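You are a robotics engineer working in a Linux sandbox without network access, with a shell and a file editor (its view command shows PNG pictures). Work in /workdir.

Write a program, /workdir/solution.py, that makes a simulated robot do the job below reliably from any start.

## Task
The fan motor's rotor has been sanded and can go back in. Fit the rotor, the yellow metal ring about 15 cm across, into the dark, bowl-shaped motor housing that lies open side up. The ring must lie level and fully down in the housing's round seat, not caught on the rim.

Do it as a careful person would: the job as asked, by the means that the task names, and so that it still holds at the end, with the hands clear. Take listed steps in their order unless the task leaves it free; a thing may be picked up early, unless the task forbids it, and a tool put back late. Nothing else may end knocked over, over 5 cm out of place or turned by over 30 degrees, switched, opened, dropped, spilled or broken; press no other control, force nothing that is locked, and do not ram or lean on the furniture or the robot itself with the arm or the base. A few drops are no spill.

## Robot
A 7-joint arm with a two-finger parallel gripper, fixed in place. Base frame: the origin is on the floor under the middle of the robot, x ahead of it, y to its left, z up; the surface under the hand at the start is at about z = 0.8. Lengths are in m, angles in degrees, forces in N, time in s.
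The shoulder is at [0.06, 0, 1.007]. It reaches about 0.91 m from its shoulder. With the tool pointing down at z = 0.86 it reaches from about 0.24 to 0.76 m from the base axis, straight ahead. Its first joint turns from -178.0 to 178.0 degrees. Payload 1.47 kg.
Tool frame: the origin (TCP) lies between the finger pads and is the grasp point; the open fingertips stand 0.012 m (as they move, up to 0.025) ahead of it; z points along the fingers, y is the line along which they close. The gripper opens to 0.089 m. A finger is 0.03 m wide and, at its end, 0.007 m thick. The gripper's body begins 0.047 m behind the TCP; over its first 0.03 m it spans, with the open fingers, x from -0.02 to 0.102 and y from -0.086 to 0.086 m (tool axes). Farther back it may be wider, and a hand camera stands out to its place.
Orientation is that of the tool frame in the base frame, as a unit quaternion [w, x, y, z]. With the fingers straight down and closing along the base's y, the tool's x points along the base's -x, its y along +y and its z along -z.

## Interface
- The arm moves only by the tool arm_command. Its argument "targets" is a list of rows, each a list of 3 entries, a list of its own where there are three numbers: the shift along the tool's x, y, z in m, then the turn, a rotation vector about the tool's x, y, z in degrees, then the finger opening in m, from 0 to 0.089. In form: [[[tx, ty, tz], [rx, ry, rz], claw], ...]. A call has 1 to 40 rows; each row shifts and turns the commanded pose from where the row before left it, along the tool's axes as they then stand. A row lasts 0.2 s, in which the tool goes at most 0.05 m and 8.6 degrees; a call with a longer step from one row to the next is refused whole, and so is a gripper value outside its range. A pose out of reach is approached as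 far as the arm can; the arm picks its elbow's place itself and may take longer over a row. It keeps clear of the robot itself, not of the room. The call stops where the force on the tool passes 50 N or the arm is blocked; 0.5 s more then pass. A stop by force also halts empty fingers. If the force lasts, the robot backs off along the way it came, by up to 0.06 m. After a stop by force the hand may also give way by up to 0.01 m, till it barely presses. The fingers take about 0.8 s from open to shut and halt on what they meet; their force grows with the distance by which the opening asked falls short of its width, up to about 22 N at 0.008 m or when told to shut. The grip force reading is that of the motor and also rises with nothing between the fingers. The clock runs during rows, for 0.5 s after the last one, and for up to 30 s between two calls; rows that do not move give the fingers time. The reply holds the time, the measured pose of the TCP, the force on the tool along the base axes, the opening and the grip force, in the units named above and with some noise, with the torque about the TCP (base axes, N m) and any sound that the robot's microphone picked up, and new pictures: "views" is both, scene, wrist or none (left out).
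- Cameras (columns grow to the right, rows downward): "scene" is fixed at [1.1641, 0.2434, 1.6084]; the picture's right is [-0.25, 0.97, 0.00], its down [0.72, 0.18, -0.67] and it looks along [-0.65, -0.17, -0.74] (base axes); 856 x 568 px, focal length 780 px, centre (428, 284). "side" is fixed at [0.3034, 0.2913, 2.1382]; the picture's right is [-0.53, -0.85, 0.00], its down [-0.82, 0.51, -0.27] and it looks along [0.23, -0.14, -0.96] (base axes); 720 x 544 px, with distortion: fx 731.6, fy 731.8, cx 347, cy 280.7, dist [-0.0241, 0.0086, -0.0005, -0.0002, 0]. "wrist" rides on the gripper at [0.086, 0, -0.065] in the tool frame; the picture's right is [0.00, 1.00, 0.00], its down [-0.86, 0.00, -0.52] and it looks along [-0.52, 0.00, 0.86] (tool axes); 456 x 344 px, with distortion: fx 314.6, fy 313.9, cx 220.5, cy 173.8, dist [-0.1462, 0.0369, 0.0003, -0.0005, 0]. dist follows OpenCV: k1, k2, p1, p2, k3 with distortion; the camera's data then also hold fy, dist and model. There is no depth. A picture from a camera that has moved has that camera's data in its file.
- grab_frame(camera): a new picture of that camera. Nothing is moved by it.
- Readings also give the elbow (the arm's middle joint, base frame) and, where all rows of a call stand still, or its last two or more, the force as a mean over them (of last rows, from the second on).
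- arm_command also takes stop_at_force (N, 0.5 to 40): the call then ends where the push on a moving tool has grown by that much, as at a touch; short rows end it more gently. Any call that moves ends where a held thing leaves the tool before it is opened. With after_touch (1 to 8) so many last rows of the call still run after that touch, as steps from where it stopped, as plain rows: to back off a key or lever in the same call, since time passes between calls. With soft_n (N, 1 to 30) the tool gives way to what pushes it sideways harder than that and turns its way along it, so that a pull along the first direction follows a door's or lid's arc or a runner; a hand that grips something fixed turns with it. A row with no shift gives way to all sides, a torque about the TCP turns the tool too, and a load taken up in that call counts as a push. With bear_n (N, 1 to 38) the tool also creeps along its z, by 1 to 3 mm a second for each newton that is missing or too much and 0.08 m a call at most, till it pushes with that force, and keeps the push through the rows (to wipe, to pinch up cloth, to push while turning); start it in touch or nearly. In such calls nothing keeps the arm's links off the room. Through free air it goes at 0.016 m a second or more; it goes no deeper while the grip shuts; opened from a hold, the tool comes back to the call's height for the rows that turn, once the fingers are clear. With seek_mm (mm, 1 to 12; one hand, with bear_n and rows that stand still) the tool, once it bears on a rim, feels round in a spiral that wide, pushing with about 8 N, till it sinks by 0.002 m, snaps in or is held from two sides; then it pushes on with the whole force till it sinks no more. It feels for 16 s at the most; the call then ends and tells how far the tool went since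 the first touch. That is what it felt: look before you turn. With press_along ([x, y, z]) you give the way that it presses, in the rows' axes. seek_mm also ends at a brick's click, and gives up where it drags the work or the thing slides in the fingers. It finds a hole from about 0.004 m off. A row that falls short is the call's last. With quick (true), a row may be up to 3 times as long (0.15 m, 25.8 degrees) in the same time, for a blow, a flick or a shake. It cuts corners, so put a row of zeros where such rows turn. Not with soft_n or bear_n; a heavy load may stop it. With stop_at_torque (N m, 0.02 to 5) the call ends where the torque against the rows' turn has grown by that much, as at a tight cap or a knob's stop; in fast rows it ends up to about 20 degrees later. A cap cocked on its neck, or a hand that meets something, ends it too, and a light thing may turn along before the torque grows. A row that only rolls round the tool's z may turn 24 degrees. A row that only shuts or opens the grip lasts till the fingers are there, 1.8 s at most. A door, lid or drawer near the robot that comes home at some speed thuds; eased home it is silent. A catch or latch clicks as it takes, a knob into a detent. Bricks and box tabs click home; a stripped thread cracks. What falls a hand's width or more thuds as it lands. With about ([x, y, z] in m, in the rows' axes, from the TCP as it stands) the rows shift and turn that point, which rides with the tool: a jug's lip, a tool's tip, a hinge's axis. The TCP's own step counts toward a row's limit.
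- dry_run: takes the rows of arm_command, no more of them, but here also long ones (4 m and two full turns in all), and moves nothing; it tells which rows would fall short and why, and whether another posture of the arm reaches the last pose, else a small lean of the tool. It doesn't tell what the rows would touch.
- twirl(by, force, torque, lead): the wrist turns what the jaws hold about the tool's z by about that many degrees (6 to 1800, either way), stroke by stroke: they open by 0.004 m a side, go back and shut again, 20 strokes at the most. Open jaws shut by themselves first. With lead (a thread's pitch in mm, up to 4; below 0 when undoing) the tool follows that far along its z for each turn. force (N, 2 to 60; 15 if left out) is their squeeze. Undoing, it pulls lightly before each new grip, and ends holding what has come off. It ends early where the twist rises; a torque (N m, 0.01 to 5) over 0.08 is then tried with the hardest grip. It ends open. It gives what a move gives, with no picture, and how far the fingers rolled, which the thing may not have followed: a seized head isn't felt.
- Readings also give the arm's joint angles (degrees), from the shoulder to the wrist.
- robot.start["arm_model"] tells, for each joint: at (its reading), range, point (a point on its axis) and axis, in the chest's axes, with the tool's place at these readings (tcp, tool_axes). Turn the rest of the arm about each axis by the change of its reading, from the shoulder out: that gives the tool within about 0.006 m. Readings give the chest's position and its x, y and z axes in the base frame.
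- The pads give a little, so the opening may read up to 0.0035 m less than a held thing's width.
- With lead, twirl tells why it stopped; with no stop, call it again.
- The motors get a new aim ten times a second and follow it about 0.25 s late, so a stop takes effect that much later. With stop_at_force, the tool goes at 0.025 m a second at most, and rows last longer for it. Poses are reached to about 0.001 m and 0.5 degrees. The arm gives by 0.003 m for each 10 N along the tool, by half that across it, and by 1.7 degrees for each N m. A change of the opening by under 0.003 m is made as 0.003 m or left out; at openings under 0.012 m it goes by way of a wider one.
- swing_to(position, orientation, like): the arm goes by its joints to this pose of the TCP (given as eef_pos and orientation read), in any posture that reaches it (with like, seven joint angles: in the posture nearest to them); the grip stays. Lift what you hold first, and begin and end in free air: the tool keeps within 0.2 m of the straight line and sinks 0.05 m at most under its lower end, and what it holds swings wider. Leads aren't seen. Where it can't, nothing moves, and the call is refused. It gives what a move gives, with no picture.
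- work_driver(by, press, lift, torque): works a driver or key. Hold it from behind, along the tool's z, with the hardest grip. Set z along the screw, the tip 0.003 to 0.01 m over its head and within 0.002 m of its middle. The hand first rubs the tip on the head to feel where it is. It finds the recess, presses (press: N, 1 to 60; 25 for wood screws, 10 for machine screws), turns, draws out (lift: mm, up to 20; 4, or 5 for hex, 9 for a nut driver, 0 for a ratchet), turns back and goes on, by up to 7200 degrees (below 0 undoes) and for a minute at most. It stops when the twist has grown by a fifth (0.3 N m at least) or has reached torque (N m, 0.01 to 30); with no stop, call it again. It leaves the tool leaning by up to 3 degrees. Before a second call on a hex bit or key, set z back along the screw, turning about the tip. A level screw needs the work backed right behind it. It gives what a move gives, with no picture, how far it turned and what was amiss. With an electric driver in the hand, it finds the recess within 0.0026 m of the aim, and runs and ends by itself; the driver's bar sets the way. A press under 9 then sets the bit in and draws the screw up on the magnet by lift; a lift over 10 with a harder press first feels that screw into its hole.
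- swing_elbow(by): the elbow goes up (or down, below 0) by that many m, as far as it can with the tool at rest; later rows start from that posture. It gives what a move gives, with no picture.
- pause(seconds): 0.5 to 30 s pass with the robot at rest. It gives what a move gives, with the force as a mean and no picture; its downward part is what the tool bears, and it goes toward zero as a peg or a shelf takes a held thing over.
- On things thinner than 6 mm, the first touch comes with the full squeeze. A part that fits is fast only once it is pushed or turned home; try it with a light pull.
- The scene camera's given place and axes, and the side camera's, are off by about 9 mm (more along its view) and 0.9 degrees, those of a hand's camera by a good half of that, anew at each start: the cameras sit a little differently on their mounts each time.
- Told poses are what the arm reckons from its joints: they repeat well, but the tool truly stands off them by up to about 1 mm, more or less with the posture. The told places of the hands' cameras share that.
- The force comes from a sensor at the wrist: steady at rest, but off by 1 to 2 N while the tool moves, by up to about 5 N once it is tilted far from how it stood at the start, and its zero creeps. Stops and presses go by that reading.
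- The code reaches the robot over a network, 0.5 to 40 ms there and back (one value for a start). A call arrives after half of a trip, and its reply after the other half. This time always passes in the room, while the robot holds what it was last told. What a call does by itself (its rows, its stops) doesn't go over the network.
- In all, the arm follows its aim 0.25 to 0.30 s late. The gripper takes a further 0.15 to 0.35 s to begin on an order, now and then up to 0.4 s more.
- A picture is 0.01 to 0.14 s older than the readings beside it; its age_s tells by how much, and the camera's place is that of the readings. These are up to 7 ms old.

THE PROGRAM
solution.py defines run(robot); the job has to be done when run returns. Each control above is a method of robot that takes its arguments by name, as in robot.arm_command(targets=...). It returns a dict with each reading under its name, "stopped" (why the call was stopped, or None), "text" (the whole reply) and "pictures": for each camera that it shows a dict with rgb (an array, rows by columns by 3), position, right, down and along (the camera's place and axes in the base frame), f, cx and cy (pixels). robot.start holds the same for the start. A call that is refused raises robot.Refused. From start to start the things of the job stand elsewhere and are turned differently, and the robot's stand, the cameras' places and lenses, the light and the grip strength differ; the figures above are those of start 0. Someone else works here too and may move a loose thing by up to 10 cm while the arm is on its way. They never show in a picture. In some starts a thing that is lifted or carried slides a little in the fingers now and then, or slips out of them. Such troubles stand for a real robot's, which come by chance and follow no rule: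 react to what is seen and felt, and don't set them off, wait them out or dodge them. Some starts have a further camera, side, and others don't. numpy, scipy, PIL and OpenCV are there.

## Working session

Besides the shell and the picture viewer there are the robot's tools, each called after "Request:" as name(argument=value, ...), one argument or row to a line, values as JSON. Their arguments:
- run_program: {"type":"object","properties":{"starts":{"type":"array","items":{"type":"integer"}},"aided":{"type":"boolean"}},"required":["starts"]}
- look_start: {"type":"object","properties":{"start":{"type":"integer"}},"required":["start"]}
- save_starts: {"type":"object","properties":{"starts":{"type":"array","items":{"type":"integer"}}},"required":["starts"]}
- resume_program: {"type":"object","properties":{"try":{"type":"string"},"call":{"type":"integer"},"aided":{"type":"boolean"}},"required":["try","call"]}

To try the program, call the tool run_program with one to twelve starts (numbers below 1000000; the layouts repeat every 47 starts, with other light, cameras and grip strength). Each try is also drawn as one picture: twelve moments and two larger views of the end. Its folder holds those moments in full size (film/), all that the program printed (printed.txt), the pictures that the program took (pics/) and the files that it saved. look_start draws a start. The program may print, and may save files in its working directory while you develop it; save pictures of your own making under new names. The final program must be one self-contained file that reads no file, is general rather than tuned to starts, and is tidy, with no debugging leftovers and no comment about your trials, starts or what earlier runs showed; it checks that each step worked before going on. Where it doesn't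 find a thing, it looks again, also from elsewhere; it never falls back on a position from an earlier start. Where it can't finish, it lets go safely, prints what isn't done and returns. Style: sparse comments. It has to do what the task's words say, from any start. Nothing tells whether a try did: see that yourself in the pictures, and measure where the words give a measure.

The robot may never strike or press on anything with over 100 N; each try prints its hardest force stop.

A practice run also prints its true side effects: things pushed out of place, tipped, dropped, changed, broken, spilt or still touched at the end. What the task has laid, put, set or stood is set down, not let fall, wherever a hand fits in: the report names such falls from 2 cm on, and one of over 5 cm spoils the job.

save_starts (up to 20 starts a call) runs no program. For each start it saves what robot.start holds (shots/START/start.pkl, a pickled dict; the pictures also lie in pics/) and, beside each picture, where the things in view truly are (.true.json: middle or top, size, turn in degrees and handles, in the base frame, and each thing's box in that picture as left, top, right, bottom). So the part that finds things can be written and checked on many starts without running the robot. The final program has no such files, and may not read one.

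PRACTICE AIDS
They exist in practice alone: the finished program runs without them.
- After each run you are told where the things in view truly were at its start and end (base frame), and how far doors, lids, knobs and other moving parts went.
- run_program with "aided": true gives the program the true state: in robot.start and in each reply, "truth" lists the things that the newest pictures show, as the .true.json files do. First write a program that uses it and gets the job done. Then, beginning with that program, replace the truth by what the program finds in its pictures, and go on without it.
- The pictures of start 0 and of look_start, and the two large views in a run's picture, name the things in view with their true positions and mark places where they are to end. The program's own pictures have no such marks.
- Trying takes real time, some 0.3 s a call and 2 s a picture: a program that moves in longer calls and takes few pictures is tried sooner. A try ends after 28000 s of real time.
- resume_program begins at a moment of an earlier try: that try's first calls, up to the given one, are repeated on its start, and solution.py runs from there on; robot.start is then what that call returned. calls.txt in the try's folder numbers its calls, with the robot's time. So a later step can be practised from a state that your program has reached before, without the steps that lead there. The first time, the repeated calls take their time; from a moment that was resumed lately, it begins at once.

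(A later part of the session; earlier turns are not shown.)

```bash
cd /workdir && ls && wc -l parts/*.py && cat parts/a_head.py parts/b_view.py parts/c_fit.py
```

```text
build.sh
ed.py
lib0.py
lst.py
mont.py
parts
parts_v1
pics
runs
shots
show.sh
solution.py
start0
sum.sh
t_b2.py
t_b3.py
t_b4.py
t_ba.py
t_body.py
t_cal.py
t_cal2.py
t_cal3.py
t_coarse.py
t_far.py
t_fit.py
t_gl.py
t_gl2.py
t_post.py
   70 parts/a_head.py
  132 parts/b_view.py
  128 parts/c_fit.py
   81 parts/d_kin.py
  165 parts/e_arm.py
  125 parts/f_look.py
  255 parts/g_job.py
   45 parts/x_collect.py
   31 parts/x_drop.py
   24 parts/x_push.py
   46 parts/x_trace.py
 1102 total
"""Fits the rotor ring into the seat of the fan motor's housing."""
from itertools import combinations, product

import cv2
import numpy as np
from scipy.ndimage import gaussian_filter1d, map_coordinates
from scipy.optimize import least_squares
from scipy.spatial.transform import Rotation

UP = np.array([0.0, 0.0, 1.0])
BENCH = 0.80
RIM_Z, LOOK_Z, PARK_Z = BENCH + 0.055, BENCH + 0.18, BENCH + 0.41

# The rotor is a steel core with a narrower yellow band on either face.
RING_R, RING_WALL_R, RING_WALL, RING_HALF, RING_WEIGHT = 0.075, 0.068, 0.0148, 0.012, 5.9
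BAND_IN, BAND_OUT, BAND_BASE = 0.063, 0.0713, 0.0085
HOUSING_R, HUB_DEPTH, SEAT_DEPTH = 0.098, 0.034, 0.027
HOUSING_PROFILE = [(HOUSING_R, 0.0), (HOUSING_R, 0.007), (0.08, 0.03), (0.06, 0.047)]
POST_R, POST_HEAD_R, POST_FOOT_R, POST_H = 0.014, 0.023, 0.037, 0.303

TIP = 0.025
OPEN, AJAR, EMPTY = 0.089, 0.03, 0.006


class Setback(Exception):
    """A step did not work."""


class Lost(Setback):
    """A thing was not found, from wherever it was looked for."""


def unit(v):
    return v / np.maximum(np.linalg.norm(v, axis=-1, keepdims=True), 1e-9)


def dot(a, b):
    return np.sum(a * b, axis=-1)


def turn(vector):
    return Rotation.from_rotvec(vector).as_matrix()


def heading(angle):
    return np.stack([np.cos(angle), np.sin(angle), np.zeros_like(angle)], axis=-1)


def around(count):
    return heading(np.arange(count) * 2 * np.pi / count)


def wrap(angle):
    return (angle + np.pi) % (2 * np.pi) - np.pi


def arc(a, b):
    """Rotation vector of the shortest turn from direction a to direction b."""
    axis = np.cross(a, b)
    return unit(axis) * np.arctan2(np.linalg.norm(axis), a @ b)


def tilt(normal):
    return np.degrees(np.linalg.norm(arc(UP, normal)))


def apart(a, b):
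    return np.linalg.norm((a - b)[..., :2], axis=-1)


class View:
    """A picture with its camera."""

    def __init__(self, picture):
        log = np.log(cv2.GaussianBlur(picture["rgb"].astype(np.float32), (0, 0), 0.7) + 12)
        red, green, blue = np.moveaxis(log, -1, 0)
        self.grey = cv2.cvtColor(picture["rgb"], cv2.COLOR_RGB2GRAY)
        self.light = log.max(axis=-1)
        yellow = green - blue - 1.5 * np.abs(red - green - 0.05)
        glare = picture["rgb"][..., :2].min(axis=-1) > 245
        self.yellow = np.where(glare, np.maximum(yellow, 0.8 * cv2.dilate(yellow, np.ones((21, 21)))), yellow)
        self.position = np.array(picture["position"], float)
        self.axes = np.array([picture[k] for k in ("right", "down", "along")], float)
        self.focal = picture["f"], picture.get("fy", picture["f"])
        self.centre = picture["cx"], picture["cy"]
        self.dist = np.array(picture.get("dist", np.zeros(5)), float)
        self.mount = np.zeros(6)  # shift and turn of the camera off its told place

    def eye(self):
        return self.position + self.mount[:3] @ self.axes

    def frame(self):
        return self.axes.T @ turn(self.mount[3:])

    def rays(self, pixels):
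        """Directions of pixels in the camera's own axes."""
        lens = np.array([[self.focal[0], 0, self.centre[0]], [0, self.focal[1], self.centre[1]], [0, 0, 1]])
        flat = cv2.undistortPoints(np.array(pixels, float)[:, None], lens, self.dist)[:, 0]
        return unit(np.c_[flat, np.ones(len(flat))])

    def project(self, points):
        c = (points - self.eye()) @ self.frame()
        depth = np.maximum(c[..., 2], 1e-3)
        x, y = c[..., 0] / depth, c[..., 1] / depth
        k1, k2, p1, p2, k3 = self.dist
        r2 = np.minimum(x * x + y * y, 1.5)
        scale = 1 + r2 * (k1 + r2 * (k2 + r2 * k3))
        u = x * scale + 2 * p1 * x * y + p2 * (r2 + 2 * x * x)
        v = y * scale + 2 * p2 * x * y + p1 * (r2 + 2 * y * y)
        return np.stack([u, v], axis=-1) * self.focal + self.centre

    def at(self, image, points):
        return sample(image, self.project(points))


def sample(image, pixels):
    return map_coordinates(image, [pixels[..., 1], pixels[..., 0]], order=1, cval=np.nan)


def grid(middle, half, step, z):
    ticks = np.arange(-half, half, step)
    x, y = np.meshgrid(middle[0] + ticks, middle[1] + ticks, indexing="ij")
    return np.stack([x, y, np.full_like(x, z)], axis=-1)


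def best_of(places, score):
    index = np.unravel_index(np.argmax(score), score.shape)
    return places[index], score[index]


def vote(contrast, full):
    return np.nan_to_num(np.clip(contrast / full, -0.5, 1))


def search_circle(view, image, z, contrast, middle, half, normal=UP, step=0.003):
    """Best place for a circle in a plane; contrast judges one spoke from its values by radius."""
    places = grid((0, 0), half + 0.12, step, 0.0) @ turn(arc(UP, normal)).T + [middle[0], middle[1], z]
    plan = view.at(image, places).astype(np.float32)
    rows, columns = np.indices(plan.shape, np.float32)
    sight = view.eye() - places
    slant = (sight[..., :2] / sight[..., 2:]).astype(np.float32)
    score = 0
    for x, y, _ in around(36).astype(np.float32):
        def value(radius):
            return cv2.remap(plan, columns + y * radius / step, rows + x * radius / step,
                             cv2.INTER_LINEAR, borderValue=np.nan)
        score = score + contrast(value, x * slant[..., 0] + y * slant[..., 1]) / 36
    pad = int(0.12 / step)
    return best_of(places[pad:-pad, pad:-pad], score[pad:-pad, pad:-pad])


def search_ring(view, middle=(0, 0), half=1.0, z=BENCH + RING_HALF, normal=UP):
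    def contrast(value, _):
        return vote(value(RING_WALL_R) - np.maximum(value(0.054), value(0.083)), 0.35)
    top, score = search_circle(view, view.yellow, z + RING_HALF, contrast, middle, half, normal)
    return top - RING_HALF * normal, score


def search_housing(view, middle=(0, 0), half=1.0):
    def contrast(value, slant):
        outline = np.maximum.reduce([radius + depth * slant for radius, depth in HOUSING_PROFILE])
        return vote(value(outline + 0.008) - np.maximum(value(outline - 0.006), value(0.083)), 0.5)
    return search_circle(view, view.light, RIM_Z, contrast, middle, half)


def search_hub(view, top, half):
    """Middle of the housing's rim, from the concentric circles of the hub and bearing below it."""
    pattern = np.arange(0.005, 0.0215, 0.0006)[:, None, None] * around(32)
    hub = top - HUB_DEPTH * UP
    for reach, step in ((half, 0.0008), (0.0012, 0.0001)):
        places = grid(hub, reach, step, hub[2])
        slopes = np.diff(view.at(view.light, places[:, :, None, None] + pattern), axis=2)
        agreement = np.nan_to_num(np.tanh(slopes / 0.08)).mean(axis=3)
        hub, score = best_of(places, np.sqrt((agreement ** 2).mean(axis=2)))
    return hub + HUB_DEPTH * UP, score


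def measure_housing(view, near):
    top, outline = search_housing(view, near, 0.15)
    exact, hub = search_hub(view, top, 0.014)
    return exact if outline > 0.3 and hub > 0.3 else top if outline > 0.6 else None


def search_post(view, middle=(0, 0), half=0.9, step=0.005):
    """Best place for the pipe stand: a dark upright shaft with a head, on a round foot."""
    places = grid(middle, half, step, BENCH)
    away = unit((places - view.eye()) * [1, 1, 0])
    side, slack = np.cross(UP, away), step + 0.0015

    def edge(z, way, radius):
        outside, inside = (view.at(view.light, places + z * UP + way * (radius + by)) for by in (slack, -slack))
        return outside - inside

    score = 0
    for z, radius in [(z, POST_R) for z in np.linspace(0.05, 0.23, 8)] + [(POST_H - 0.02, POST_HEAD_R)] * 2:
        score = score + 0.06 * vote(np.minimum(edge(z, side, radius), edge(z, -side, radius)), 0.4)
    for angle in np.radians(np.linspace(-135, 135, 8)):
        way = np.sin(angle) * side - np.cos(angle) * away
        score = score + 0.05 * vote(edge(0.006 - 0.004 * np.cos(angle), way, POST_FOOT_R), 0.4)
    return best_of(places, cv2.GaussianBlur(score, (3, 3), 0.5))


class Ring:
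    def __init__(self, centre, normal=UP):
        self.centre, self.normal = np.array(centre, float), unit(normal)

    def spokes(self, count):
        return around(count) @ turn(arc(UP, self.normal)).T

    def balls(self, count=20, radius=0.014):
        return np.c_[self.centre + RING_WALL_R * self.spokes(count), np.full(count, radius)]

    def out_of(self, position, axes):
        return Ring(position + axes @ self.centre, -axes @ self.normal)


def cross_sections(view, image, curve, reach):
    """Profiles of the image across a closed curve, from the inside out, with their pixels and directions."""
    pixels = view.project(curve)
    tangent = unit(np.roll(pixels, -1, axis=0) - np.roll(pixels, 1, axis=0))
    outward = tangent[:, ::-1] * [-1, 1]
    scale = view.focal[0] / np.linalg.norm(curve - view.eye(), axis=1)
    steps = np.linspace(-reach, reach, 81) * scale[:, None]
    lines = pixels[:, None] + steps[..., None] * outward[:, None]
    return sample(image, lines), lines, outward


def band_edges(view, ring, count):
    """Inner and outer outline of the upper yellow band, side faces included."""
    spokes = ring.spokes(count)
    edges = []
    for radius, sign in ((BAND_IN, -1), (BAND_OUT, 1)):
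        circle = ring.centre + radius * spokes
        side_shows = sign * dot(view.eye() - circle, spokes) > 0
        edges.append(circle + np.where(side_shows, BAND_BASE, RING_HALF)[:, None] * ring.normal)
    return np.array(edges)


def trace_band(view, ring, reach, count):
    edges = band_edges(view, ring, count)
    profiles, lines, outward = cross_sections(view, view.yellow, edges.mean(axis=0), reach)
    expected = view.project(edges)
    found = np.full((2, count, 2), np.nan)
    for i, profile in enumerate(profiles):
        if np.isnan(profile).mean() > 0.4:
            continue
        peak, floor = np.nanargmax(profile), np.nanpercentile(profile, 15)
        level = (np.nanpercentile(profile, 88) + floor) / 2
        beside = np.flatnonzero(profile < level)
        k = np.searchsorted(beside, peak)
        if level - floor > 0.1 and 0 < k < len(beside):
            for side, (a, b) in enumerate(((beside[k - 1], beside[k - 1] + 1), (beside[k], beside[k] - 1))):
                share = (level - profile[a]) / (profile[b] - profile[a])
                found[side, i] = lines[i, a] + share * (lines[i, b] - lines[i, a])
    width, wanted = (dot(pair[1] - pair[0], outward) for pair in (found, expected))
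    return found, outward, (width > 0.6 * wanted) & (width < 1.4 * wanted + 2)


def soften(misses, scale):
    return np.sign(misses) * scale * np.sqrt(np.log1p((misses / scale) ** 2))


def fit_ring(views, guess, count=120):
    """The ring's pose from its yellow band, and the share of the band that bears it out."""
    def ring_at(x):
        return Ring(guess.centre + x[:3], guess.normal + [x[3], x[4], 0])

    def misses(x):
        return np.hstack([dot(view.project(band_edges(view, ring_at(x), count)) - found, outward)[:, good]
                          for view, (found, outward, good) in zip(views, traces)])

    def errors(x):
        return np.r_[soften(misses(x).ravel(), softness), x * [30, 30, 30, 2, 2]]

    x = np.zeros(5)
    for reach, softness in ((0.022, 3), (0.016, 2), (0.011, 1), (0.01, 0.7)):
        traces = [trace_band(view, ring_at(x), reach, count) for view in views]
        if misses(x).shape[1] < 0.1 * count:
            return guess, 0.0
        x = least_squares(errors, x, x_scale=0.01, max_nfev=25).x
    return ring_at(x), (np.abs(misses(x).mean(axis=0)) < 1.5).sum() / count / len(views)


def measure_ring(view, near):
    """Finds the ring in a close picture, lying flat, raised or aslant."""
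    lies = [(z, UP) for z in (0, 0.03, 0.055)]
    lies += [(0.03, unit(UP + slope * way)) for slope in (0.25, 0.5) for way in around(8)]
    best = None, 0.0
    for batch in (lies[:3], lies[3:]):
        finds = [(*search_ring(view, near, 0.15, BENCH + RING_HALF + z, normal), normal) for z, normal in batch]
        for centre, score, normal in sorted(finds, key=lambda find: -find[1])[:2]:
            if score > 0.2 and best[1] < 0.8:
                best = max(best, fit_ring([view], Ring(centre, normal)), key=lambda fit: fit[1])
        if best[1] > 0.7:
            break
    return best


def calibrate(views):
    """The hand camera's error on its mount, from spots that several of its pictures show."""
    sift = cv2.SIFT_create(nfeatures=1500, contrastThreshold=0.012, enable_precise_upscale=True)
    spots = [sift.detectAndCompute(view.grey, None) for view in views]
    pairs = []
    for (one, (keys, looks)), (two, (other_keys, other_looks)) in combinations(zip(views, spots), 2):
        if min(len(keys), len(other_keys)) < 10 or np.linalg.norm(one.position - two.position) < 0.04:
            continue
        pixels = np.array([(keys[a.queryIdx].pt, other_keys[a.trainIdx].pt)
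                           for a, b in cv2.BFMatcher().knnMatch(looks, other_looks, 2)
                           if a.distance < 0.72 * b.distance]).reshape(-1, 2, 2)
        pixels = pixels[np.linalg.norm(pixels[:, 0] - pixels[:, 1], axis=1) > 5]
        if len(pixels) > 6:
            pairs.append((one, two, one.rays(pixels[:, 0]), two.rays(pixels[:, 1])))

    def gaps(mount):
        for view in views:
            view.mount = mount
        misses = [[]]
        for one, two, a, b in pairs:
            a, b, base = a @ one.frame().T, b @ two.frame().T, unit(two.eye() - one.eye())
            spread = np.linalg.norm(np.c_[np.cross(a, base), np.cross(b, base)], axis=1)
            misses.append(one.focal[0] * (np.cross(a, b) @ base) / (spread + 1e-9))
        return np.concatenate(misses)

    mount, play = np.zeros(6), np.repeat([0.008, 0.015], 3)
    for softness in (5, 2, 0.6):
        mount = least_squares(lambda x: np.r_[soften(gaps(x), softness), x / play], mount, x_scale=0.01).x
    gaps(mount)
    return mount
```

```bash
cd /workdir && cat parts/d_kin.py parts/e_arm.py parts/f_look.py
```

```text
# A stance is a tool pose about the shoulder's upright axis:
# azimuth, distance, height, twist of the hand, and its lean as a level rotation vector.
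def pose_of(stances, shoulder):
    s = np.atleast_2d(stances)
    position = shoulder * [1, 1, 0] + s[:, 1:2] * heading(s[:, 0]) + s[:, 2:3] * UP
    lean = turn(np.c_[s[:, 4:6], np.zeros(len(s))])
    return position, turn(s[:, :1] * UP) @ lean @ turn(-s[:, 3:4] * UP) * [1, -1, -1]


def stance_of(position, axes, shoulder):
    x, y, _ = position - shoulder
    azimuth = np.arctan2(y, x)
    local = turn(-azimuth * UP) @ axes
    lean = arc(-UP, local[:, 2])
    upright = turn(-lean) @ local
    twist = -np.arctan2(upright[1, 0], upright[0, 0])
    return np.array([azimuth, np.hypot(x, y), position[2], twist, lean[0], lean[1]])


class Body:
    """The arm with its elbow straight up, wrapped in balls for clearance checks."""

    # Rows are x, y, z, radius: in the tool's axes, and from the wrist along, left of and above the forearm.
    HAND = np.array([
        [0, 0, 0.008, 0.024], [0, 0.025, -0.025, 0.027], [0, -0.025, -0.025, 0.027],
        [0, 0.04, -0.065, 0.035], [0, -0.04, -0.065, 0.035], [0, 0, -0.11, 0.05], [0, 0, -0.16, 0.048],
        [0, 0, -0.2, 0.044], [0, 0, -0.245, 0.046], [0.095, 0, -0.075, 0.035], [0.06, 0, -0.11, 0.03],
        [-0.05, 0, -0.11, 0.035]])
    SPREAD = np.array([[0, 0.05, -0.005, 0.024], [0, -0.05, -0.005, 0.024],
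                       [0, 0.068, -0.05, 0.026], [0, -0.068, -0.05, 0.026]])
    FOREARM = np.array([
        [0, 0.035, 0, 0.048], [0.04, 0.015, 0, 0.048],
        [0, -0.02, 0, 0.048], [0, -0.07, 0, 0.048], [-0.06, -0.075, 0, 0.042], [-0.11, -0.05, 0, 0.045],
        [-0.15, -0.015, 0, 0.045], [-0.19, 0, 0, 0.047], [-0.24, 0, 0, 0.05], [-0.28, 0.02, -0.02, 0.06],
        [-0.34, 0.05, -0.075, 0.065], [-0.34, -0.02, -0.075, 0.065]])

    def __init__(self, start):
        model = start["arm_model"]
        points, axes = np.array(model["point"]), np.array(model["axis"])
        self.shoulder = points[0] + start["chest position"]
        upper, fore = points[3] - points[1], points[5] - points[3]
        self.upper, self.fore = np.linalg.norm(upper), np.linalg.norm(fore)
        self.upper_bend = np.linalg.norm(arc(upper, axes[2]))
        self.fore_bend = np.linalg.norm(arc(fore, axes[4]))
        hand = np.array(model["tcp"]) - points[5]
        self.hand = hand @ axes[6]
        self.offset = np.linalg.norm(np.cross(hand, axes[6]))

    def solve(self, position, axes):
        """Joint angles, wrist points, forearm axes and the reach to spare for rows of tool poses."""
        tool = axes[..., 2]
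        foot = position - self.hand * tool - self.shoulder
        along = foot * [1, 1, 0]
        for _ in range(4):
            out = unit(along - dot(along, tool)[:, None] * tool)
            wrist = foot - self.offset * out
            span = np.linalg.norm(wrist, axis=1)
            azimuth, rise = np.arctan2(wrist[:, 1], wrist[:, 0]), np.arcsin(wrist[:, 2] / span)
            near, far = (np.arccos(np.clip((a * a + span ** 2 - b * b) / (2 * a * span), -1, 1))
                         for a, b in ((self.upper, self.fore), (self.fore, self.upper)))
            slope = rise - far - self.fore_bend
            along = np.cos(slope)[:, None] * heading(azimuth) + np.sin(slope)[:, None] * UP
        left, level = unit(np.cross(along, tool)), heading(azimuth + np.pi / 2)
        pitch = np.pi / 2 - rise - near - self.upper_bend
        joints = np.degrees(np.stack([
            azimuth, pitch, 0 * pitch, np.pi / 2 - slope - pitch,
            np.arctan2(dot(np.cross(level, left), along), dot(level, left)), np.arccos(dot(along, tool)),
            np.arctan2(dot(np.cross(out, axes[..., 0]), tool), dot(out, axes[..., 0]))], axis=1))
        forearm = np.stack([along, left, np.cross(along, left)], axis=1)
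        return joints, wrist + self.shoulder, forearm, np.minimum(self.upper + self.fore - 0.004 - span, span - 0.22)

    def balls(self, stances, extra):
        """Centres and radii of the balls at each stance, and the reach to spare."""
        position, axes = pose_of(stances, self.shoulder)
        _, wrist, forearm, spare = self.solve(position, axes)
        hand = np.vstack([self.HAND, extra])
        centres = np.concatenate([position[:, None] + hand[:, :3] @ axes.transpose(0, 2, 1),
                                  wrist[:, None] + self.FOREARM[:, :3] @ forearm], axis=1)
        return centres, np.r_[hand[:, 3], self.FOREARM[:, 3]], spare


class Arm:
    """Moves the tool along smooth paths that keep clear of the known obstacles."""

    def __init__(self, robot):
        self.robot, self.state = robot, robot.start
        self.body = Body(robot.start)
        self.claw = OPEN
        self.held = None
        self.obstacles = {}

    def pose(self):
        w, x, y, z = self.state["orientation"]
        return np.array(self.state["eef_pos"], float), Rotation.from_quat([x, y, z, w]).as_matrix()

    def stance(self, position, axes):
        return stance_of(position, axes, self.body.shoulder)

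    def outward(self, point):
        return unit((point - self.body.shoulder) * [1, 1, 0])

    def azimuth(self, point):
        x, y, _ = self.outward(point)
        return np.arctan2(y, x)

    def width(self):
        return self.state["gripper_width"]

    def load(self):
        return -self.state["ft_force"][2]

    def room(self, stances, extra=None, ignore=None):
        """Gap to the nearest obstacle, and reach to spare, at each stance."""
        if extra is None:
            extra = self.held.balls() if self.held else Body.SPREAD[:4 * (self.claw > AJAR)]
        centres, radii, spare = self.body.balls(stances, extra)
        gap = np.ones(len(centres))
        for name, cylinders in self.obstacles.items():
            for place, radius, low, high in cylinders if name != ignore else ():
                aside = apart(centres, place) - radius
                above = np.maximum(centres[..., 2] - high, low - centres[..., 2])
                distance = np.where(np.minimum(aside, above) > 0, np.hypot(aside, above), np.maximum(aside, above))
                gap = np.minimum(gap, (distance - radii).min(axis=1))
        return gap, spare

    def reachable(self, position, axes):
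        """The pose, leant outward about the fingertips as far as the arm's reach calls for."""
        tip = position + TIP * axes[:, 2]
        frames = turn(np.radians(np.arange(0, 40, 0.25))[:, None] * np.cross(self.outward(tip), UP)) @ axes
        positions = tip - TIP * frames[..., 2]
        index = np.argmax(np.minimum(self.body.solve(positions, frames)[3], 0))
        return positions[index], frames[index]

    def follow(self, positions, frames, **options):
        position, axes = self.pose()
        rows = []
        for point, frame in zip(positions, frames):
            spin = Rotation.from_matrix(axes.T @ frame).as_rotvec(degrees=True)
            rows.append([((point - position) @ axes).tolist(), spin.tolist(), self.claw])
            position, axes = point, frame
        self.state = self.robot.arm_command(targets=rows, **options)
        if self.held and self.width() < EMPTY:
            raise Setback("the ring slipped out of the fingers")
        if self.state["stopped"] and not options:
            raise Setback("a move was " + self.state["stopped"])
        return bool(self.state["stopped"])

    def line(self, position, axes=None, speed=0.04, touch=None):
        """Straight move; with touch it ends at that force and tells whether it did."""
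        start, frame = self.pose()
        spin = np.zeros(3) if axes is None else Rotation.from_matrix(axes @ frame.T).as_rotvec()
        seconds = max(np.linalg.norm(position - start), 0.15 * np.linalg.norm(spin)) / speed
        shares = np.linspace(0, 1, int(np.clip(5 * seconds + 1, 2, 40)) + 1)[1:, None]
        shares, options = (shares, {"stop_at_force": touch}) if touch else (ease(shares), {})
        return self.follow(start + shares * (position - start), turn(shares * spin) @ frame, **options)

    def rise(self, height, speed=0.04):
        """Straight up, drawing in as far as the arm's reach calls for."""
        position, axes = self.pose()
        places = position + height * UP - np.arange(0, 0.25, 0.001)[:, None] * self.outward(position)
        spare = self.body.solve(places, np.tile(axes, (len(places), 1, 1)))[3]
        self.line(places[np.argmax(spare >= 0)], speed=speed)

    def plan(self, goal, ignore=None):
        """Stances from here to the goal, bowed in azimuth and distance to stay clear."""
        start = self.stance(*self.pose())
        shares = np.linspace(0, 1, 41)[:, None]
        direct, waves = start + shares * (goal - start), np.sin(np.pi * shares * [1, 2, 3])
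        end_gaps, end_spare = self.room(direct[[0, -1]], ignore=ignore)

        def judge(bows):
            paths = np.tile(direct, (len(bows), 1, 1))
            paths[..., :2] += waves @ bows
            gap, spare = (a.reshape(len(bows), -1) for a in self.room(paths.reshape(-1, 6), ignore=ignore))
            steps = np.diff(paths, axis=1)
            length = np.hypot(steps[..., 0] * paths[:, 1:, 1], np.hypot(steps[..., 1], steps[..., 2])).sum(axis=1)
            short = np.maximum(min(end_spare.min(), 0) - spare, min(0.27, start[1], goal[1]) - paths[..., 1])
            short = np.maximum(short, 0).max(axis=1)
            tight = np.maximum(0.05 - gap, 0) ** 2
            cost = length + 2000 * tight.mean(axis=1) + 1000 * tight.max(axis=1) + 200 * short
            return paths, cost, gap.min(axis=1), short

        random = np.random.default_rng(0)
        best, spread = np.zeros((1, 3, 2)), np.array([[0.25, 0.2], [0.15, 0.06], [0.08, 0.05]])
        paths, _, gap, short = judge(best)
        if gap[0] >= min(0.05, end_gaps.min()) - 0.002 and short[0] < 0.002:
            return paths[0]
        for _ in range(8):
            bows = np.concatenate([best, best[0] + spread * random.normal(size=(100, 3, 2))])
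            best, spread = bows[[np.argmin(judge(bows)[1])]], spread * 0.65
        paths, _, gap, short = judge(best)
        if gap[0] < min(0.012, end_gaps.min() - 0.003) or short[0] > 0.003:
            raise Setback("there is no clear way")
        return paths[0]

    def legs(self, goal, speed, longest, ignore=None):
        """Goes to a stance, handing back control after each leg."""
        path = self.plan(goal, ignore)
        positions, frames = pose_of(path, self.body.shoulder)
        spins = Rotation.from_matrix(frames[1:] @ frames[:-1].transpose(0, 2, 1)).magnitude()
        steps = np.maximum(np.linalg.norm(np.diff(positions, axis=0), axis=1), 0.32 * spins)
        marks = np.r_[0, np.cumsum(steps + 1e-9)]
        count = int(np.ceil(marks[-1] / longest))
        length = marks[-1] / count
        shares = ease(np.linspace(0, 1, int(5 * length / speed) + 4))
        for done in range(count):
            stances = np.stack([np.interp((done + shares) * length, marks, column) for column in path.T], axis=1)
            positions, frames = pose_of(stances, self.body.shoulder)
            positions += (1 - shares[:, None]) * (self.pose()[0] - positions[0])
            self.follow(positions[1:], frames[1:])
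            yield

    def travel(self, goal, speed=0.14, ignore=None):
        list(self.legs(goal, speed, 7 * speed, ignore))

    def swing(self, stance):
        """Goes by the joints to a stance, with the elbow straight up."""
        position, axes = pose_of(stance, self.body.shoulder)
        x, y, z, w = Rotation.from_matrix(axes[0]).as_quat().tolist()
        self.state = self.robot.swing_to(position=position[0].tolist(), orientation=[w, x, y, z],
                                         like=self.body.solve(position, axes)[0][0].tolist())

    def park(self, azimuth):
        """Draws the hand up and in, above all that stands on the bench, and faces it that way."""
        stance = self.stance(*self.pose())
        stance[1:3] = min(stance[1], 0.4), PARK_Z
        self.line(pose_of(stance, self.body.shoulder)[0][0], speed=0.1)
        self.swing(np.array([azimuth, 0.38, PARK_Z, 1.2, 0, 0]))

    def straighten(self):
        if abs(self.state["joint angles"][2]) > 8:
            self.swing(self.stance(*self.pose()))

    def grip(self, opening):
        if opening != self.claw:
            self.claw = float(opening)
            self.state = self.robot.arm_command(targets=[[[0, 0, 0], [0, 0, 0], self.claw]])

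    def settle(self):
        self.state = self.robot.pause(seconds=0.5)


def ease(shares):
    return shares * shares * (3 - 2 * shares)


class Scout:
    """Finds the ring, the housing and the pipe stand that is in the way between them."""

    CAMERA = np.array([0.086, 0.0, -0.065])
    GAZE = unit(np.array([-0.43, 0.0, 0.9]))
    # Distance, twist of the hand, and its lean sideways and inward, for each of several looks at a thing.
    LOOKS = [(0.26, 70, 0, 0), (0.26, 130, 0, -10), (0.33, 40, 10, -20), (0.25, -70, 0, 0)]

    def __init__(self, robot, arm):
        self.robot, self.arm = robot, arm
        self.cameras = ["scene", "side"] if "side" in robot.start["pictures"] else ["scene"]
        self.mount, self.views = np.zeros(6), []
        self.housing = self.home = self.ring_hint = None

    def picture(self, camera="wrist"):
        if camera != "wrist":
            return View(self.robot.grab_frame(camera=camera)["pictures"][camera])
        self.arm.settle()
        view = View(self.robot.grab_frame(camera=camera)["pictures"][camera])
        view.mount = self.mount
        return view

    def learn_mount(self, *views):
        if len(self.views) < 7:
            self.views += views
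            self.mount = calibrate(self.views)

    def set_post(self, place, doubt):
        top = BENCH + POST_H
        self.arm.obstacles["post"] = [(place, POST_R + doubt, 0, top), (place, POST_HEAD_R + doubt, top - 0.05, top),
                                      (place, POST_FOOT_R + doubt, 0, BENCH + 0.012)]

    def set_housing(self, top):
        self.housing = top
        self.arm.obstacles["housing"] = [(top, HOUSING_R + 0.002, 0, top[2])]

    def look_at(self, target, distance, *wish):
        """Takes a wrist picture of the target from a clear stance, near the wished twist and lean."""
        arm, hand = self.arm, np.vstack([Body.HAND, Body.SPREAD])
        options = np.array(list(product(range(-140, 141, 10), range(-20, 21, 10), range(-50, 21, 5))))
        frames = pose_of(np.c_[np.tile([arm.azimuth(target), 0, 0], (len(options), 1)), np.radians(options)],
                         arm.body.shoulder)[1]
        rays, offsets = frames @ self.GAZE, frames @ self.CAMERA
        lowest = (frames[:, 2] @ hand[:, :3].T - hand[:, 3]).min(axis=1)
        distances = np.maximum(distance, (LOOK_Z - lowest + offsets[:, 2] - target[2]) / -rays[:, 2])
        stances = np.array([arm.stance(*pose) for pose in zip(target - distances[:, None] * rays - offsets, frames)])
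        gap, spare = arm.room(stances, Body.SPREAD)
        cost = np.abs(options - wish) @ [0.3, 1, 1] + 300 * (distances - distance) + 2000 * np.maximum(0.05 - gap, 0)
        cost[(gap < 0.02) | (spare < 0.005) | (stances[:, 1] < 0.25) | (np.abs(stances[:, 3]) > 2.6)] = np.inf
        if np.isinf(cost.min()):
            raise Setback("there is no clear place to look from")
        arm.travel(stances[np.argmin(cost)])
        arm.grip(OPEN)
        return self.picture()

    def sightings(self, search, hint):
        """Rough places of a thing: where it last was, then what any camera shows as the arm sweeps round."""
        tried, azimuth = [hint], self.arm.azimuth(hint)
        yield hint
        for sweep in (None, 0, 0.7, 1.4, -0.7, -1.4):
            if sweep is not None:
                self.arm.travel(np.array([np.clip(azimuth + sweep, -2.9, 2.9), 0.4, PARK_Z, 1.9, -0.3, -0.2]))
            finds = [search(self.picture(camera)) for camera in self.cameras + ["wrist"]]
            for place, score in sorted(finds, key=lambda find: -find[1]):
                if score > 0.3 and all(apart(place, other) > 0.08 for other in tried):
                    tried.append(place)
                    yield place

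    def find(self, name, search, measure, hint):
        """Checks each sighting from close by, and from other sides if the thing is unclear or off centre."""
        for place in self.sightings(search, hint):
            for look in self.LOOKS[:3] if apart(place, self.arm.body.shoulder) < 0.95 else ():
                try:
                    view = self.look_at(place, *look)
                except Setback as setback:
                    print(f"In looking for the {name}, {setback}.")
                    continue
                centre, thing = measure(view, place)
                if thing is not None:
                    if apart(centre, place) < 0.045:
                        return thing, view
                    place = centre
        raise Lost(f"the {name} was not found")

    def find_housing(self):
        def measure(view, near):
            top = measure_housing(view, near)
            return top, top
        top, view = self.find("housing", search_housing, measure, self.housing)
        if self.home is None or apart(top, self.housing) > 0.04:
            self.home = top
        self.set_housing(top)
        return view

    def find_ring(self):
        def measure(view, near):
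            ring, support = measure_ring(view, near)
            return (ring.centre, ring) if support > 0.55 else (None, None)
        ring, view = self.find("ring", search_ring, measure, self.ring_hint)
        self.ring_hint = ring.centre
        return ring, view

    def survey(self):
        """Places the housing and the pipe stand, and calibrates the hand's camera on the way."""
        arm = self.arm
        fixed = [self.picture(camera) for camera in self.cameras]
        self.housing = max((search_housing(view) for view in fixed), key=lambda find: find[1])[0]
        self.ring_hint = max((search_ring(view) for view in fixed), key=lambda find: find[1])[0]
        arm.park(arm.azimuth(self.housing))
        post, score = max((search_post(view) for view in (fixed[0], self.picture("scene"))), key=lambda find: find[1])
        if score > 0.35:
            self.set_post(post, 0.05)
        views = [self.find_housing()] + [self.look_at(self.housing, *look) for look in self.LOOKS[1:]]
        aside = post if score > 0.35 else self.housing - 0.15 * arm.outward(self.housing)
        view = self.look_at(aside + 0.08 * UP, 0.35, -70, 0, -20)
        self.learn_mount(*views, view)
        post, score = search_post(view, aside, 0.15, 0.002)
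        if score > 0.35:
            self.set_post(post, 0.004)
        self.home = measure_housing(views[-1], self.housing)
        if self.home is None:
            raise Setback("the housing is no longer where it was seen")
        self.set_housing(self.home)
```

```bash
cd /workdir && cat parts/g_job.py; cat parts/x_trace.py; cat build.sh show.sh sum.sh
```

```text
class Job:
    CARRY_Z, CROSS_Z = BENCH + 0.035, RIM_Z + 0.012
    # Distances of the ring from the housing's middle: clear of it, flat on its rim, tipping in, and propped up in it.
    BESIDE, ON_RIM, INSIDE, PROPPED = 0.2, 0.055, 0.035, 0.015
    FINGER_CORNERS = np.array(list(product((-0.015, 0.015), (-0.022, -0.015, 0.015, 0.022), [TIP])))

    def __init__(self, robot):
        self.arm = Arm(robot)
        self.scout = Scout(robot, self.arm)
        self.surveyed = self.housing_known = self.nudged = False
        self.bad_grips = []
        self.wall_depth = self.pitch = self.droop = self.tare = 0.0

    def offset(self, ring):
        return apart(ring.centre, self.scout.housing)

    def is_seated(self, ring):
        raised = ring.centre[2] - RING_HALF - (RIM_Z - SEAT_DEPTH)
        return tilt(ring.normal) < 2.8 and self.offset(ring) < 0.006 and abs(raised) < 0.007

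    def floor(self, points):
        radii = apart(points, self.scout.housing)
        return np.select([radii < RING_R, radii < HOUSING_R + 0.004], [RIM_Z - SEAT_DEPTH, RIM_Z], BENCH)

    def choose_grasp(self, ring):
        """Tool pose astride the ring's wall, fingertips level with its underside, and the depth that is barred."""
        arm, best = self.arm, (np.inf, None, None, None)
        widest = 100 if self.offset(ring) > HOUSING_R else 50
        for angle, pitch in product(range(-70, widest + 1, 5), (0, -8, 8, -16, 16)):
            spoke = turn(arc(UP, ring.normal)) @ turn(np.radians(angle) * UP) @ -arm.outward(ring.centre)
            tip = ring.centre + RING_WALL_R * spoke - RING_HALF * ring.normal
            axes = turn(np.radians(pitch) * spoke) @ np.c_[np.cross(ring.normal, spoke), spoke, -ring.normal]
            position, axes = arm.reachable(tip - TIP * axes[:, 2], axes)
            corners = position + self.FINGER_CORNERS @ axes.T
            barred = max(0, (self.floor(corners) - corners[:, 2]).max())
            stance = arm.stance(position + (barred + 0.014) * UP, axes)
            (gap,), (spare,) = arm.room(stance, Body.SPREAD[:0])
            headroom = (position[2] + Body.HAND[1:, :3] @ axes[2] - Body.HAND[1:, 3]).min() + barred - BENCH
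            skew, roll = np.degrees(np.arcsin(np.abs(ring.normal @ axes[:, :2])))
            cost = (0.03 * abs(angle) + 0.7 * roll + 0.08 * skew ** 2 + 1500 * barred + 200 * max(0.03 - gap, 0)
                    + 6 * sum(apart(tip, other) < 0.03 for other in self.bad_grips))
            possible = min(gap, headroom) > 0.003 and spare > -0.01 and stance[1] > 0.22 and abs(stance[3]) < 2.85
            if possible and barred < 0.019 and cost < best[0]:
                best = cost, position, axes, barred
        if best[1] is None:
            raise Setback("the fingers have no room at the ring")
        return best[1:]

    def pick(self, ring, view):
        arm, scout, normal = self.arm, self.scout, ring.normal
        position, axes, barred = self.choose_grasp(ring)
        self.housing_known = self.offset(ring) > self.BESIDE
        arm.straighten()
        arm.grip(AJAR)
        arm.travel(arm.stance(*arm.reachable(position + 0.045 * normal, axes)))
        close = scout.picture()
        self.tare = arm.load()
        scout.learn_mount(view, close)
        still, support = fit_ring([close], ring)
        if support < 0.15 or apart(still.centre, ring.centre) > 0.012:
            raise Setback("the ring is no longer where it was seen")
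        position = position + fit_ring([view, close], ring)[0].centre - ring.centre
        self.bad_grips.append(position + TIP * axes[:, 2])
        arm.line(*arm.reachable(position + 0.034 * normal, axes), speed=0.02)
        if arm.line(*arm.reachable(position + (barred + 0.007) * normal, axes), speed=0.012, touch=4):
            raise Setback("the fingers met something beside the ring")
        arm.line(position - 0.002 * normal, axes, speed=0.005, touch=3)
        short = (arm.pose()[0] - position) @ normal
        arm.grip(0)
        if not RING_WALL - 0.0015 < arm.width() < RING_WALL + 0.009:
            raise Setback("the fingers did not close on the ring's core")
        self.bad_grips.pop()
        self.wall_depth, self.pitch = TIP - RING_HALF + short, -np.arcsin(normal @ axes[:, 0])
        self.sense_hold()
        if self.offset(ring) < self.INSIDE:
            self.restore_housing()
        # Only a grip over the wall's whole height bears the ring's weight.
        if short > 0.004 and self.offset(ring) < self.ON_RIM:
            raise Setback("the ring is caught in the housing and has to be propped up")
        if short > 0.004 and tilt(-axes[:, 2]) > 8 and self.offset(ring) > self.BESIDE:
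            arm.travel(arm.stance(*arm.pose()) + [0, -0.07, 0.002, 0, 0, 0], 0.04)
            raise Setback("the ring had to be drawn nearer")

    def restore_housing(self):
        """Slides the housing back, by the ring that lies in it, if it has been dragged off its place."""
        arm, scout = self.arm, self.scout
        if apart(scout.home, scout.housing) > 0.012:
            position, axes = arm.pose()
            arm.line(*arm.reachable(position + scout.home - scout.housing, axes), speed=0.012, touch=15)
            scout.set_housing(scout.housing + (arm.pose()[0] - position) * [1, 1, 0])

    def nudge(self, ring):
        """Pushes the ring toward its low side with the shut fingers, so that its high side drops into the seat."""
        arm, self.nudged, self.housing_known = self.arm, True, False
        spokes = -heading(arm.azimuth(ring.centre) + np.radians(np.arange(-60, 51, 5)))
        spoke = spokes[np.argmax(np.abs(spokes @ ring.normal))]
        start, end, z = (0.04, 0.057, RIM_Z - 0.013) if spoke @ ring.normal > 0 else (0.092, 0.077, RIM_Z + 0.003)

        def pose(radius, height):
            tip = np.r_[(ring.centre + radius * spoke)[:2], height]
            return arm.reachable(tip + TIP * UP, np.c_[np.cross(UP, spoke), spoke, -UP])

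        arm.straighten()
        arm.grip(0)
        arm.travel(arm.stance(*pose(start, RIM_Z + 0.025)))
        if arm.line(*pose(start, z), speed=0.012, touch=4):
            arm.rise(0.003)
        arm.line(*pose(end, z), speed=0.008, touch=12)
        arm.line(*pose(start, RIM_Z + 0.025))

    def hang(self):
        return turn([0, self.pitch, 0]) @ turn([-np.radians(self.droop), 0, 0])

    def sense_hold(self):
        """Updates how the ring hangs in the hand; as it droops, it prises the fingers apart."""
        self.droop = np.clip(1 + 5000 * (self.arm.width() - RING_WALL), 1.5, 20)
        hang = self.hang()
        self.arm.held = Ring([0, 0, self.wall_depth] - RING_WALL_R * hang[:, 1], hang[:, 2])

    def hangs_free(self):
        return self.arm.load() - self.tare > 0.7 * RING_WEIGHT

    def check_hold(self, droop):
        self.sense_hold()
        if self.droop > droop or not self.hangs_free() or self.arm.width() < RING_WALL - 0.0015:
            raise Setback("the ring slid in the fingers")

    def holding(self):
        return self.arm.held.out_of(*self.arm.pose())

    def here(self):
        """The held ring's middle, and the level direction from there to the fingers."""
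        return self.holding().centre, unit(self.arm.pose()[1] @ self.hang()[:, 1] * [1, 1, 0])

    def short_of_housing(self, distance):
        spoke = -self.arm.outward(self.scout.housing)
        return self.scout.housing + distance * spoke, spoke

    def pose_for(self, centre, spoke, height, slope):
        """Tool pose with the ring's gripped side at a height and its free side raised by slope degrees."""
        axes = np.c_[np.cross(UP, spoke), spoke, -UP] @ turn([np.radians(slope), 0, 0]) @ self.hang().T
        position = centre - axes @ self.arm.held.centre
        position[2] = height - max(TIP, self.wall_depth + RING_HALF) * axes[2, 2]
        return self.arm.reachable(position, axes)

    def bring(self):
        """Carries the ring low over the bench, to short of the housing."""
        arm = self.arm
        arm.line(*self.pose_for(*self.here(), self.CARRY_Z, 2), speed=0.025)
        self.check_hold(8)
        distance = np.clip(apart(self.scout.housing, arm.body.shoulder) - 0.36, self.BESIDE, 0.25)
        for _ in arm.legs(arm.stance(*self.pose_for(*self.short_of_housing(distance), self.CARRY_Z, 2)), 0.08, 0.14):
            self.check_hold(8)
        self.check_hold(5)

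    def cross(self):
        """Lifts the ring above the housing's rim and takes it across, its free side well up till that is over."""
        arm, self.housing_known = self.arm, False
        arm.line(*self.pose_for(*self.here(), max(self.CROSS_Z, arm.pose()[0][2] - TIP + 0.005), 6), speed=0.035)
        self.check_hold(7)
        for distance, slope in ((0.185, 6), (0.16, 6), (self.ON_RIM, 3), (0.022, 1.5)):
            if distance < self.INSIDE or self.offset(self.holding()) > distance + 0.01:
                pose = self.pose_for(*self.short_of_housing(distance), self.CROSS_Z, slope)
                arm.travel(arm.stance(*pose), 0.07, "housing")
                self.check_hold(7)

    def insert(self):
        """Dips the ring's free side into the seat, rests the fingers on the rim and lets the ring settle."""
        arm, scout = self.arm, self.scout
        view = scout.picture()
        top, score = search_hub(view, scout.housing, 0.012)
        if score < 0.4:
            top, score = search_hub(view, scout.housing, 0.035)
        if score < 0.3:
            arm.travel(arm.stance(*self.pose_for(*self.short_of_housing(0.25), self.CROSS_Z, 4)), 0.07, "housing")
            raise Setback("the housing is no longer where it was seen")
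        scout.set_housing(top)
        dip = -np.degrees((SEAT_DEPTH - 0.004 + max(0, TIP - RING_HALF - self.wall_depth)) / (2 * BAND_OUT))
        arm.line(*self.pose_for(*self.short_of_housing(-0.001), RIM_Z + 0.007, 0), speed=0.028)
        self.check_hold(8)
        arm.line(*self.pose_for(*self.short_of_housing(-0.0005), RIM_Z + 0.003, dip), speed=0.016)
        # With the free side snug against the seat's wall, the gripped side clears its edge.
        snug = self.short_of_housing(-0.003 if tilt(self.holding().normal) > 6 else -0.0005)
        arm.line(*self.pose_for(*snug, RIM_Z + 0.002, dip), speed=0.008)
        arm.line(*self.pose_for(*snug, RIM_Z - 0.008, dip), speed=0.005, touch=2)
        scout.ring_hint, arm.held = self.holding().centre, None
        arm.grip(arm.width() - 0.0025)

    def set_down(self):
        """Lowers the held ring to the nearest place where it can be gripped afresh."""
        arm, housing = self.arm, self.scout.housing
        centre, spoke = self.here()
        away, offset = unit((centre - housing) * [1, 1, 0] + 0.02 * spoke), apart(centre, housing)
        if offset < self.INSIDE and not self.hangs_free():
            arm.line(*self.pose_for(housing + self.PROPPED * spoke, spoke, self.CROSS_Z, -16), speed=0.02)
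            return
        floor = RIM_Z if offset < 0.11 else BENCH
        if offset < 0.18:
            centre = housing + (self.ON_RIM if floor == RIM_Z else self.BESIDE) * away
            arm.travel(arm.stance(*self.pose_for(centre, spoke, self.CROSS_Z, 0)), 0.05, "housing")
        arm.line(*self.pose_for(centre, spoke, floor - 0.004, 1.5 - self.droop), speed=0.02, touch=6)

    def let_go(self):
        arm = self.arm
        try:
            if arm.held and arm.width() > EMPTY:
                self.set_down()
        except (Setback, arm.robot.Refused) as setback:
            print(f"On the way down, {setback}.")
        if arm.held:
            self.scout.ring_hint, arm.held = self.holding().centre, None
        arm.grip(max(arm.claw, AJAR))
        position, axes = arm.pose()
        if position[2] < LOOK_Z - 0.04:
            arm.line(*arm.reachable(position - 0.04 * axes[:, 2], axes))
            arm.rise(max(0.0, LOOK_Z - 0.07 - position[2]), 0.08)

    def attempt(self):
        """One round of looking and, unless the ring is seen in its seat, of fitting it."""
        scout = self.scout
        if not self.surveyed:
            scout.survey()
        elif not self.housing_known:
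            scout.find_housing()
        self.surveyed = self.housing_known = True
        ring, view = scout.find_ring()
        if self.offset(ring) < 0.008 and tilt(ring.normal) < 12:
            ring = fit_ring([view, scout.look_at(ring.centre, *scout.LOOKS[2])], ring)[0]
            if self.is_seated(ring):
                return True
            if not self.nudged and apart(scout.housing, scout.home) < 0.025:
                self.nudge(ring)
                return False
        self.nudged = False
        self.pick(ring, view)
        if self.offset(ring) > 0.28:
            self.bring()
        self.cross()
        self.insert()
        return False


def run(robot):
    job, patience = Job(robot), 40
    while patience > 0:
        patience -= 1
        for step in (job.attempt, job.let_go):
            try:
                if step():
                    print("The rotor lies level and fully down in the housing's seat.")
                    return
            except (Setback, robot.Refused) as setback:
                print(f"Setback: {setback}.")
                patience -= 12 * isinstance(setback, Lost)
    print("Not done: the rotor was not seen lying in the housing's seat.")


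_run = run
QUIET = True
def run(robot):
    import sys, time, functools, pickle
    out = open('out.txt', 'w', buffering=1)
    np.set_printoptions(suppress=True, precision=4, linewidth=200)
    def fmt(x):
        if isinstance(x, Ring): return f'Ring({x.centre} t{tilt(x.normal):.1f})'
        if isinstance(x, (tuple, list)): return '(' + ' '.join(fmt(y) for y in x) + ')'
        if isinstance(x, np.ndarray): return str(x) if x.ndim == 1 else f'lean{tilt(-x[:, 2]):.1f}'
        if isinstance(x, (float, np.floating)): return f'{x:.3f}'
        if isinstance(x, (View, Job, Scout, Arm)): return '.'
        return str(x)
    S = {}
    def wrapf(f, args=False):
        def g(*a, **k):
            t = time.process_time()
            if args: print('>', f.__name__, fmt(a[1:]), file=out)
            try: r = f(*a, **k)
            except Setback as e:
                print('!', f.__name__, e, file=out); raise
            if not args: print('  ', f.__name__, fmt(r), f'{time.process_time() - t:.1f}s', file=out)
            return r
        return g
    G = globals()
    for n in ('search_housing', 'search_hub', 'search_post', 'measure_ring', 'fit_ring', 'calibrate'): G[n] = wrapf(G[n])
    Job.choose_grasp = wrapf(Job.choose_grasp)
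    for n in ('pick', 'bring', 'cross', 'insert', 'let_go', 'nudge'): setattr(Job, n, wrapf(getattr(Job, n), True))
    Scout.look_at = wrapf(Scout.look_at, True)
    class P:
        n = 0
        def __getattr__(s, name):
            f = getattr(robot, name)
            if name not in ('arm_command', 'pause', 'swing_to', 'grab_frame'): return f
            def g(**k):
                r = f(**k); P.n += 1
                if name == 'grab_frame':
                    T = {t['name']: t for t in r.get('truth') or []}
                    print(P.n, 'pic', k['camera'], *[(T[n]['centre'], T[n].get('tilt')) for n in ('rotor ring', 'dark motor housing') if n in T], file=out)
                else: print(P.n, name[:3], r['time'], r['eef_pos'], 'F', r['ft_force'], 'T', r['ft_torque'], 'w', r['gripper_width'], 'J3', round(r['joint angles'][2]), r['stopped'] or '', file=out)
                return r
            return g
    if QUIET: sys.stdout = out
    _run(P())
#!/bin/sh
cd /workdir; cat parts/[a-g]_*.py $@ > solution.py; python3 -m pyflakes solution.py 2>/dev/null; python3 -c "import solution"
#!/bin/sh
grep -v -E '^[0-9]+ (pau|swi)|search_housing|  fit_ring|w 0.08' $1/out.txt | sed -e 's/stopped in row \([0-9]*\): /S\1 /' -e 's/, / /g' -e 's/\b0\././g' | cut -c1-125
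#!/bin/sh
for d in runs/$1_*; do echo "${d#runs/}: $(cat $d/out.txt $d/printed.txt 2>/dev/null | grep -E '^(Setback|On the way|In looking|Not done|The rotor|> nudge)' | sed -e 's/Setback: //; s/the ring //; s/ the fingers//; s/The rotor lies.*/OK/' | cut -c1-60 | uniq -c | tr -s ' \n' ' ')"; done
```

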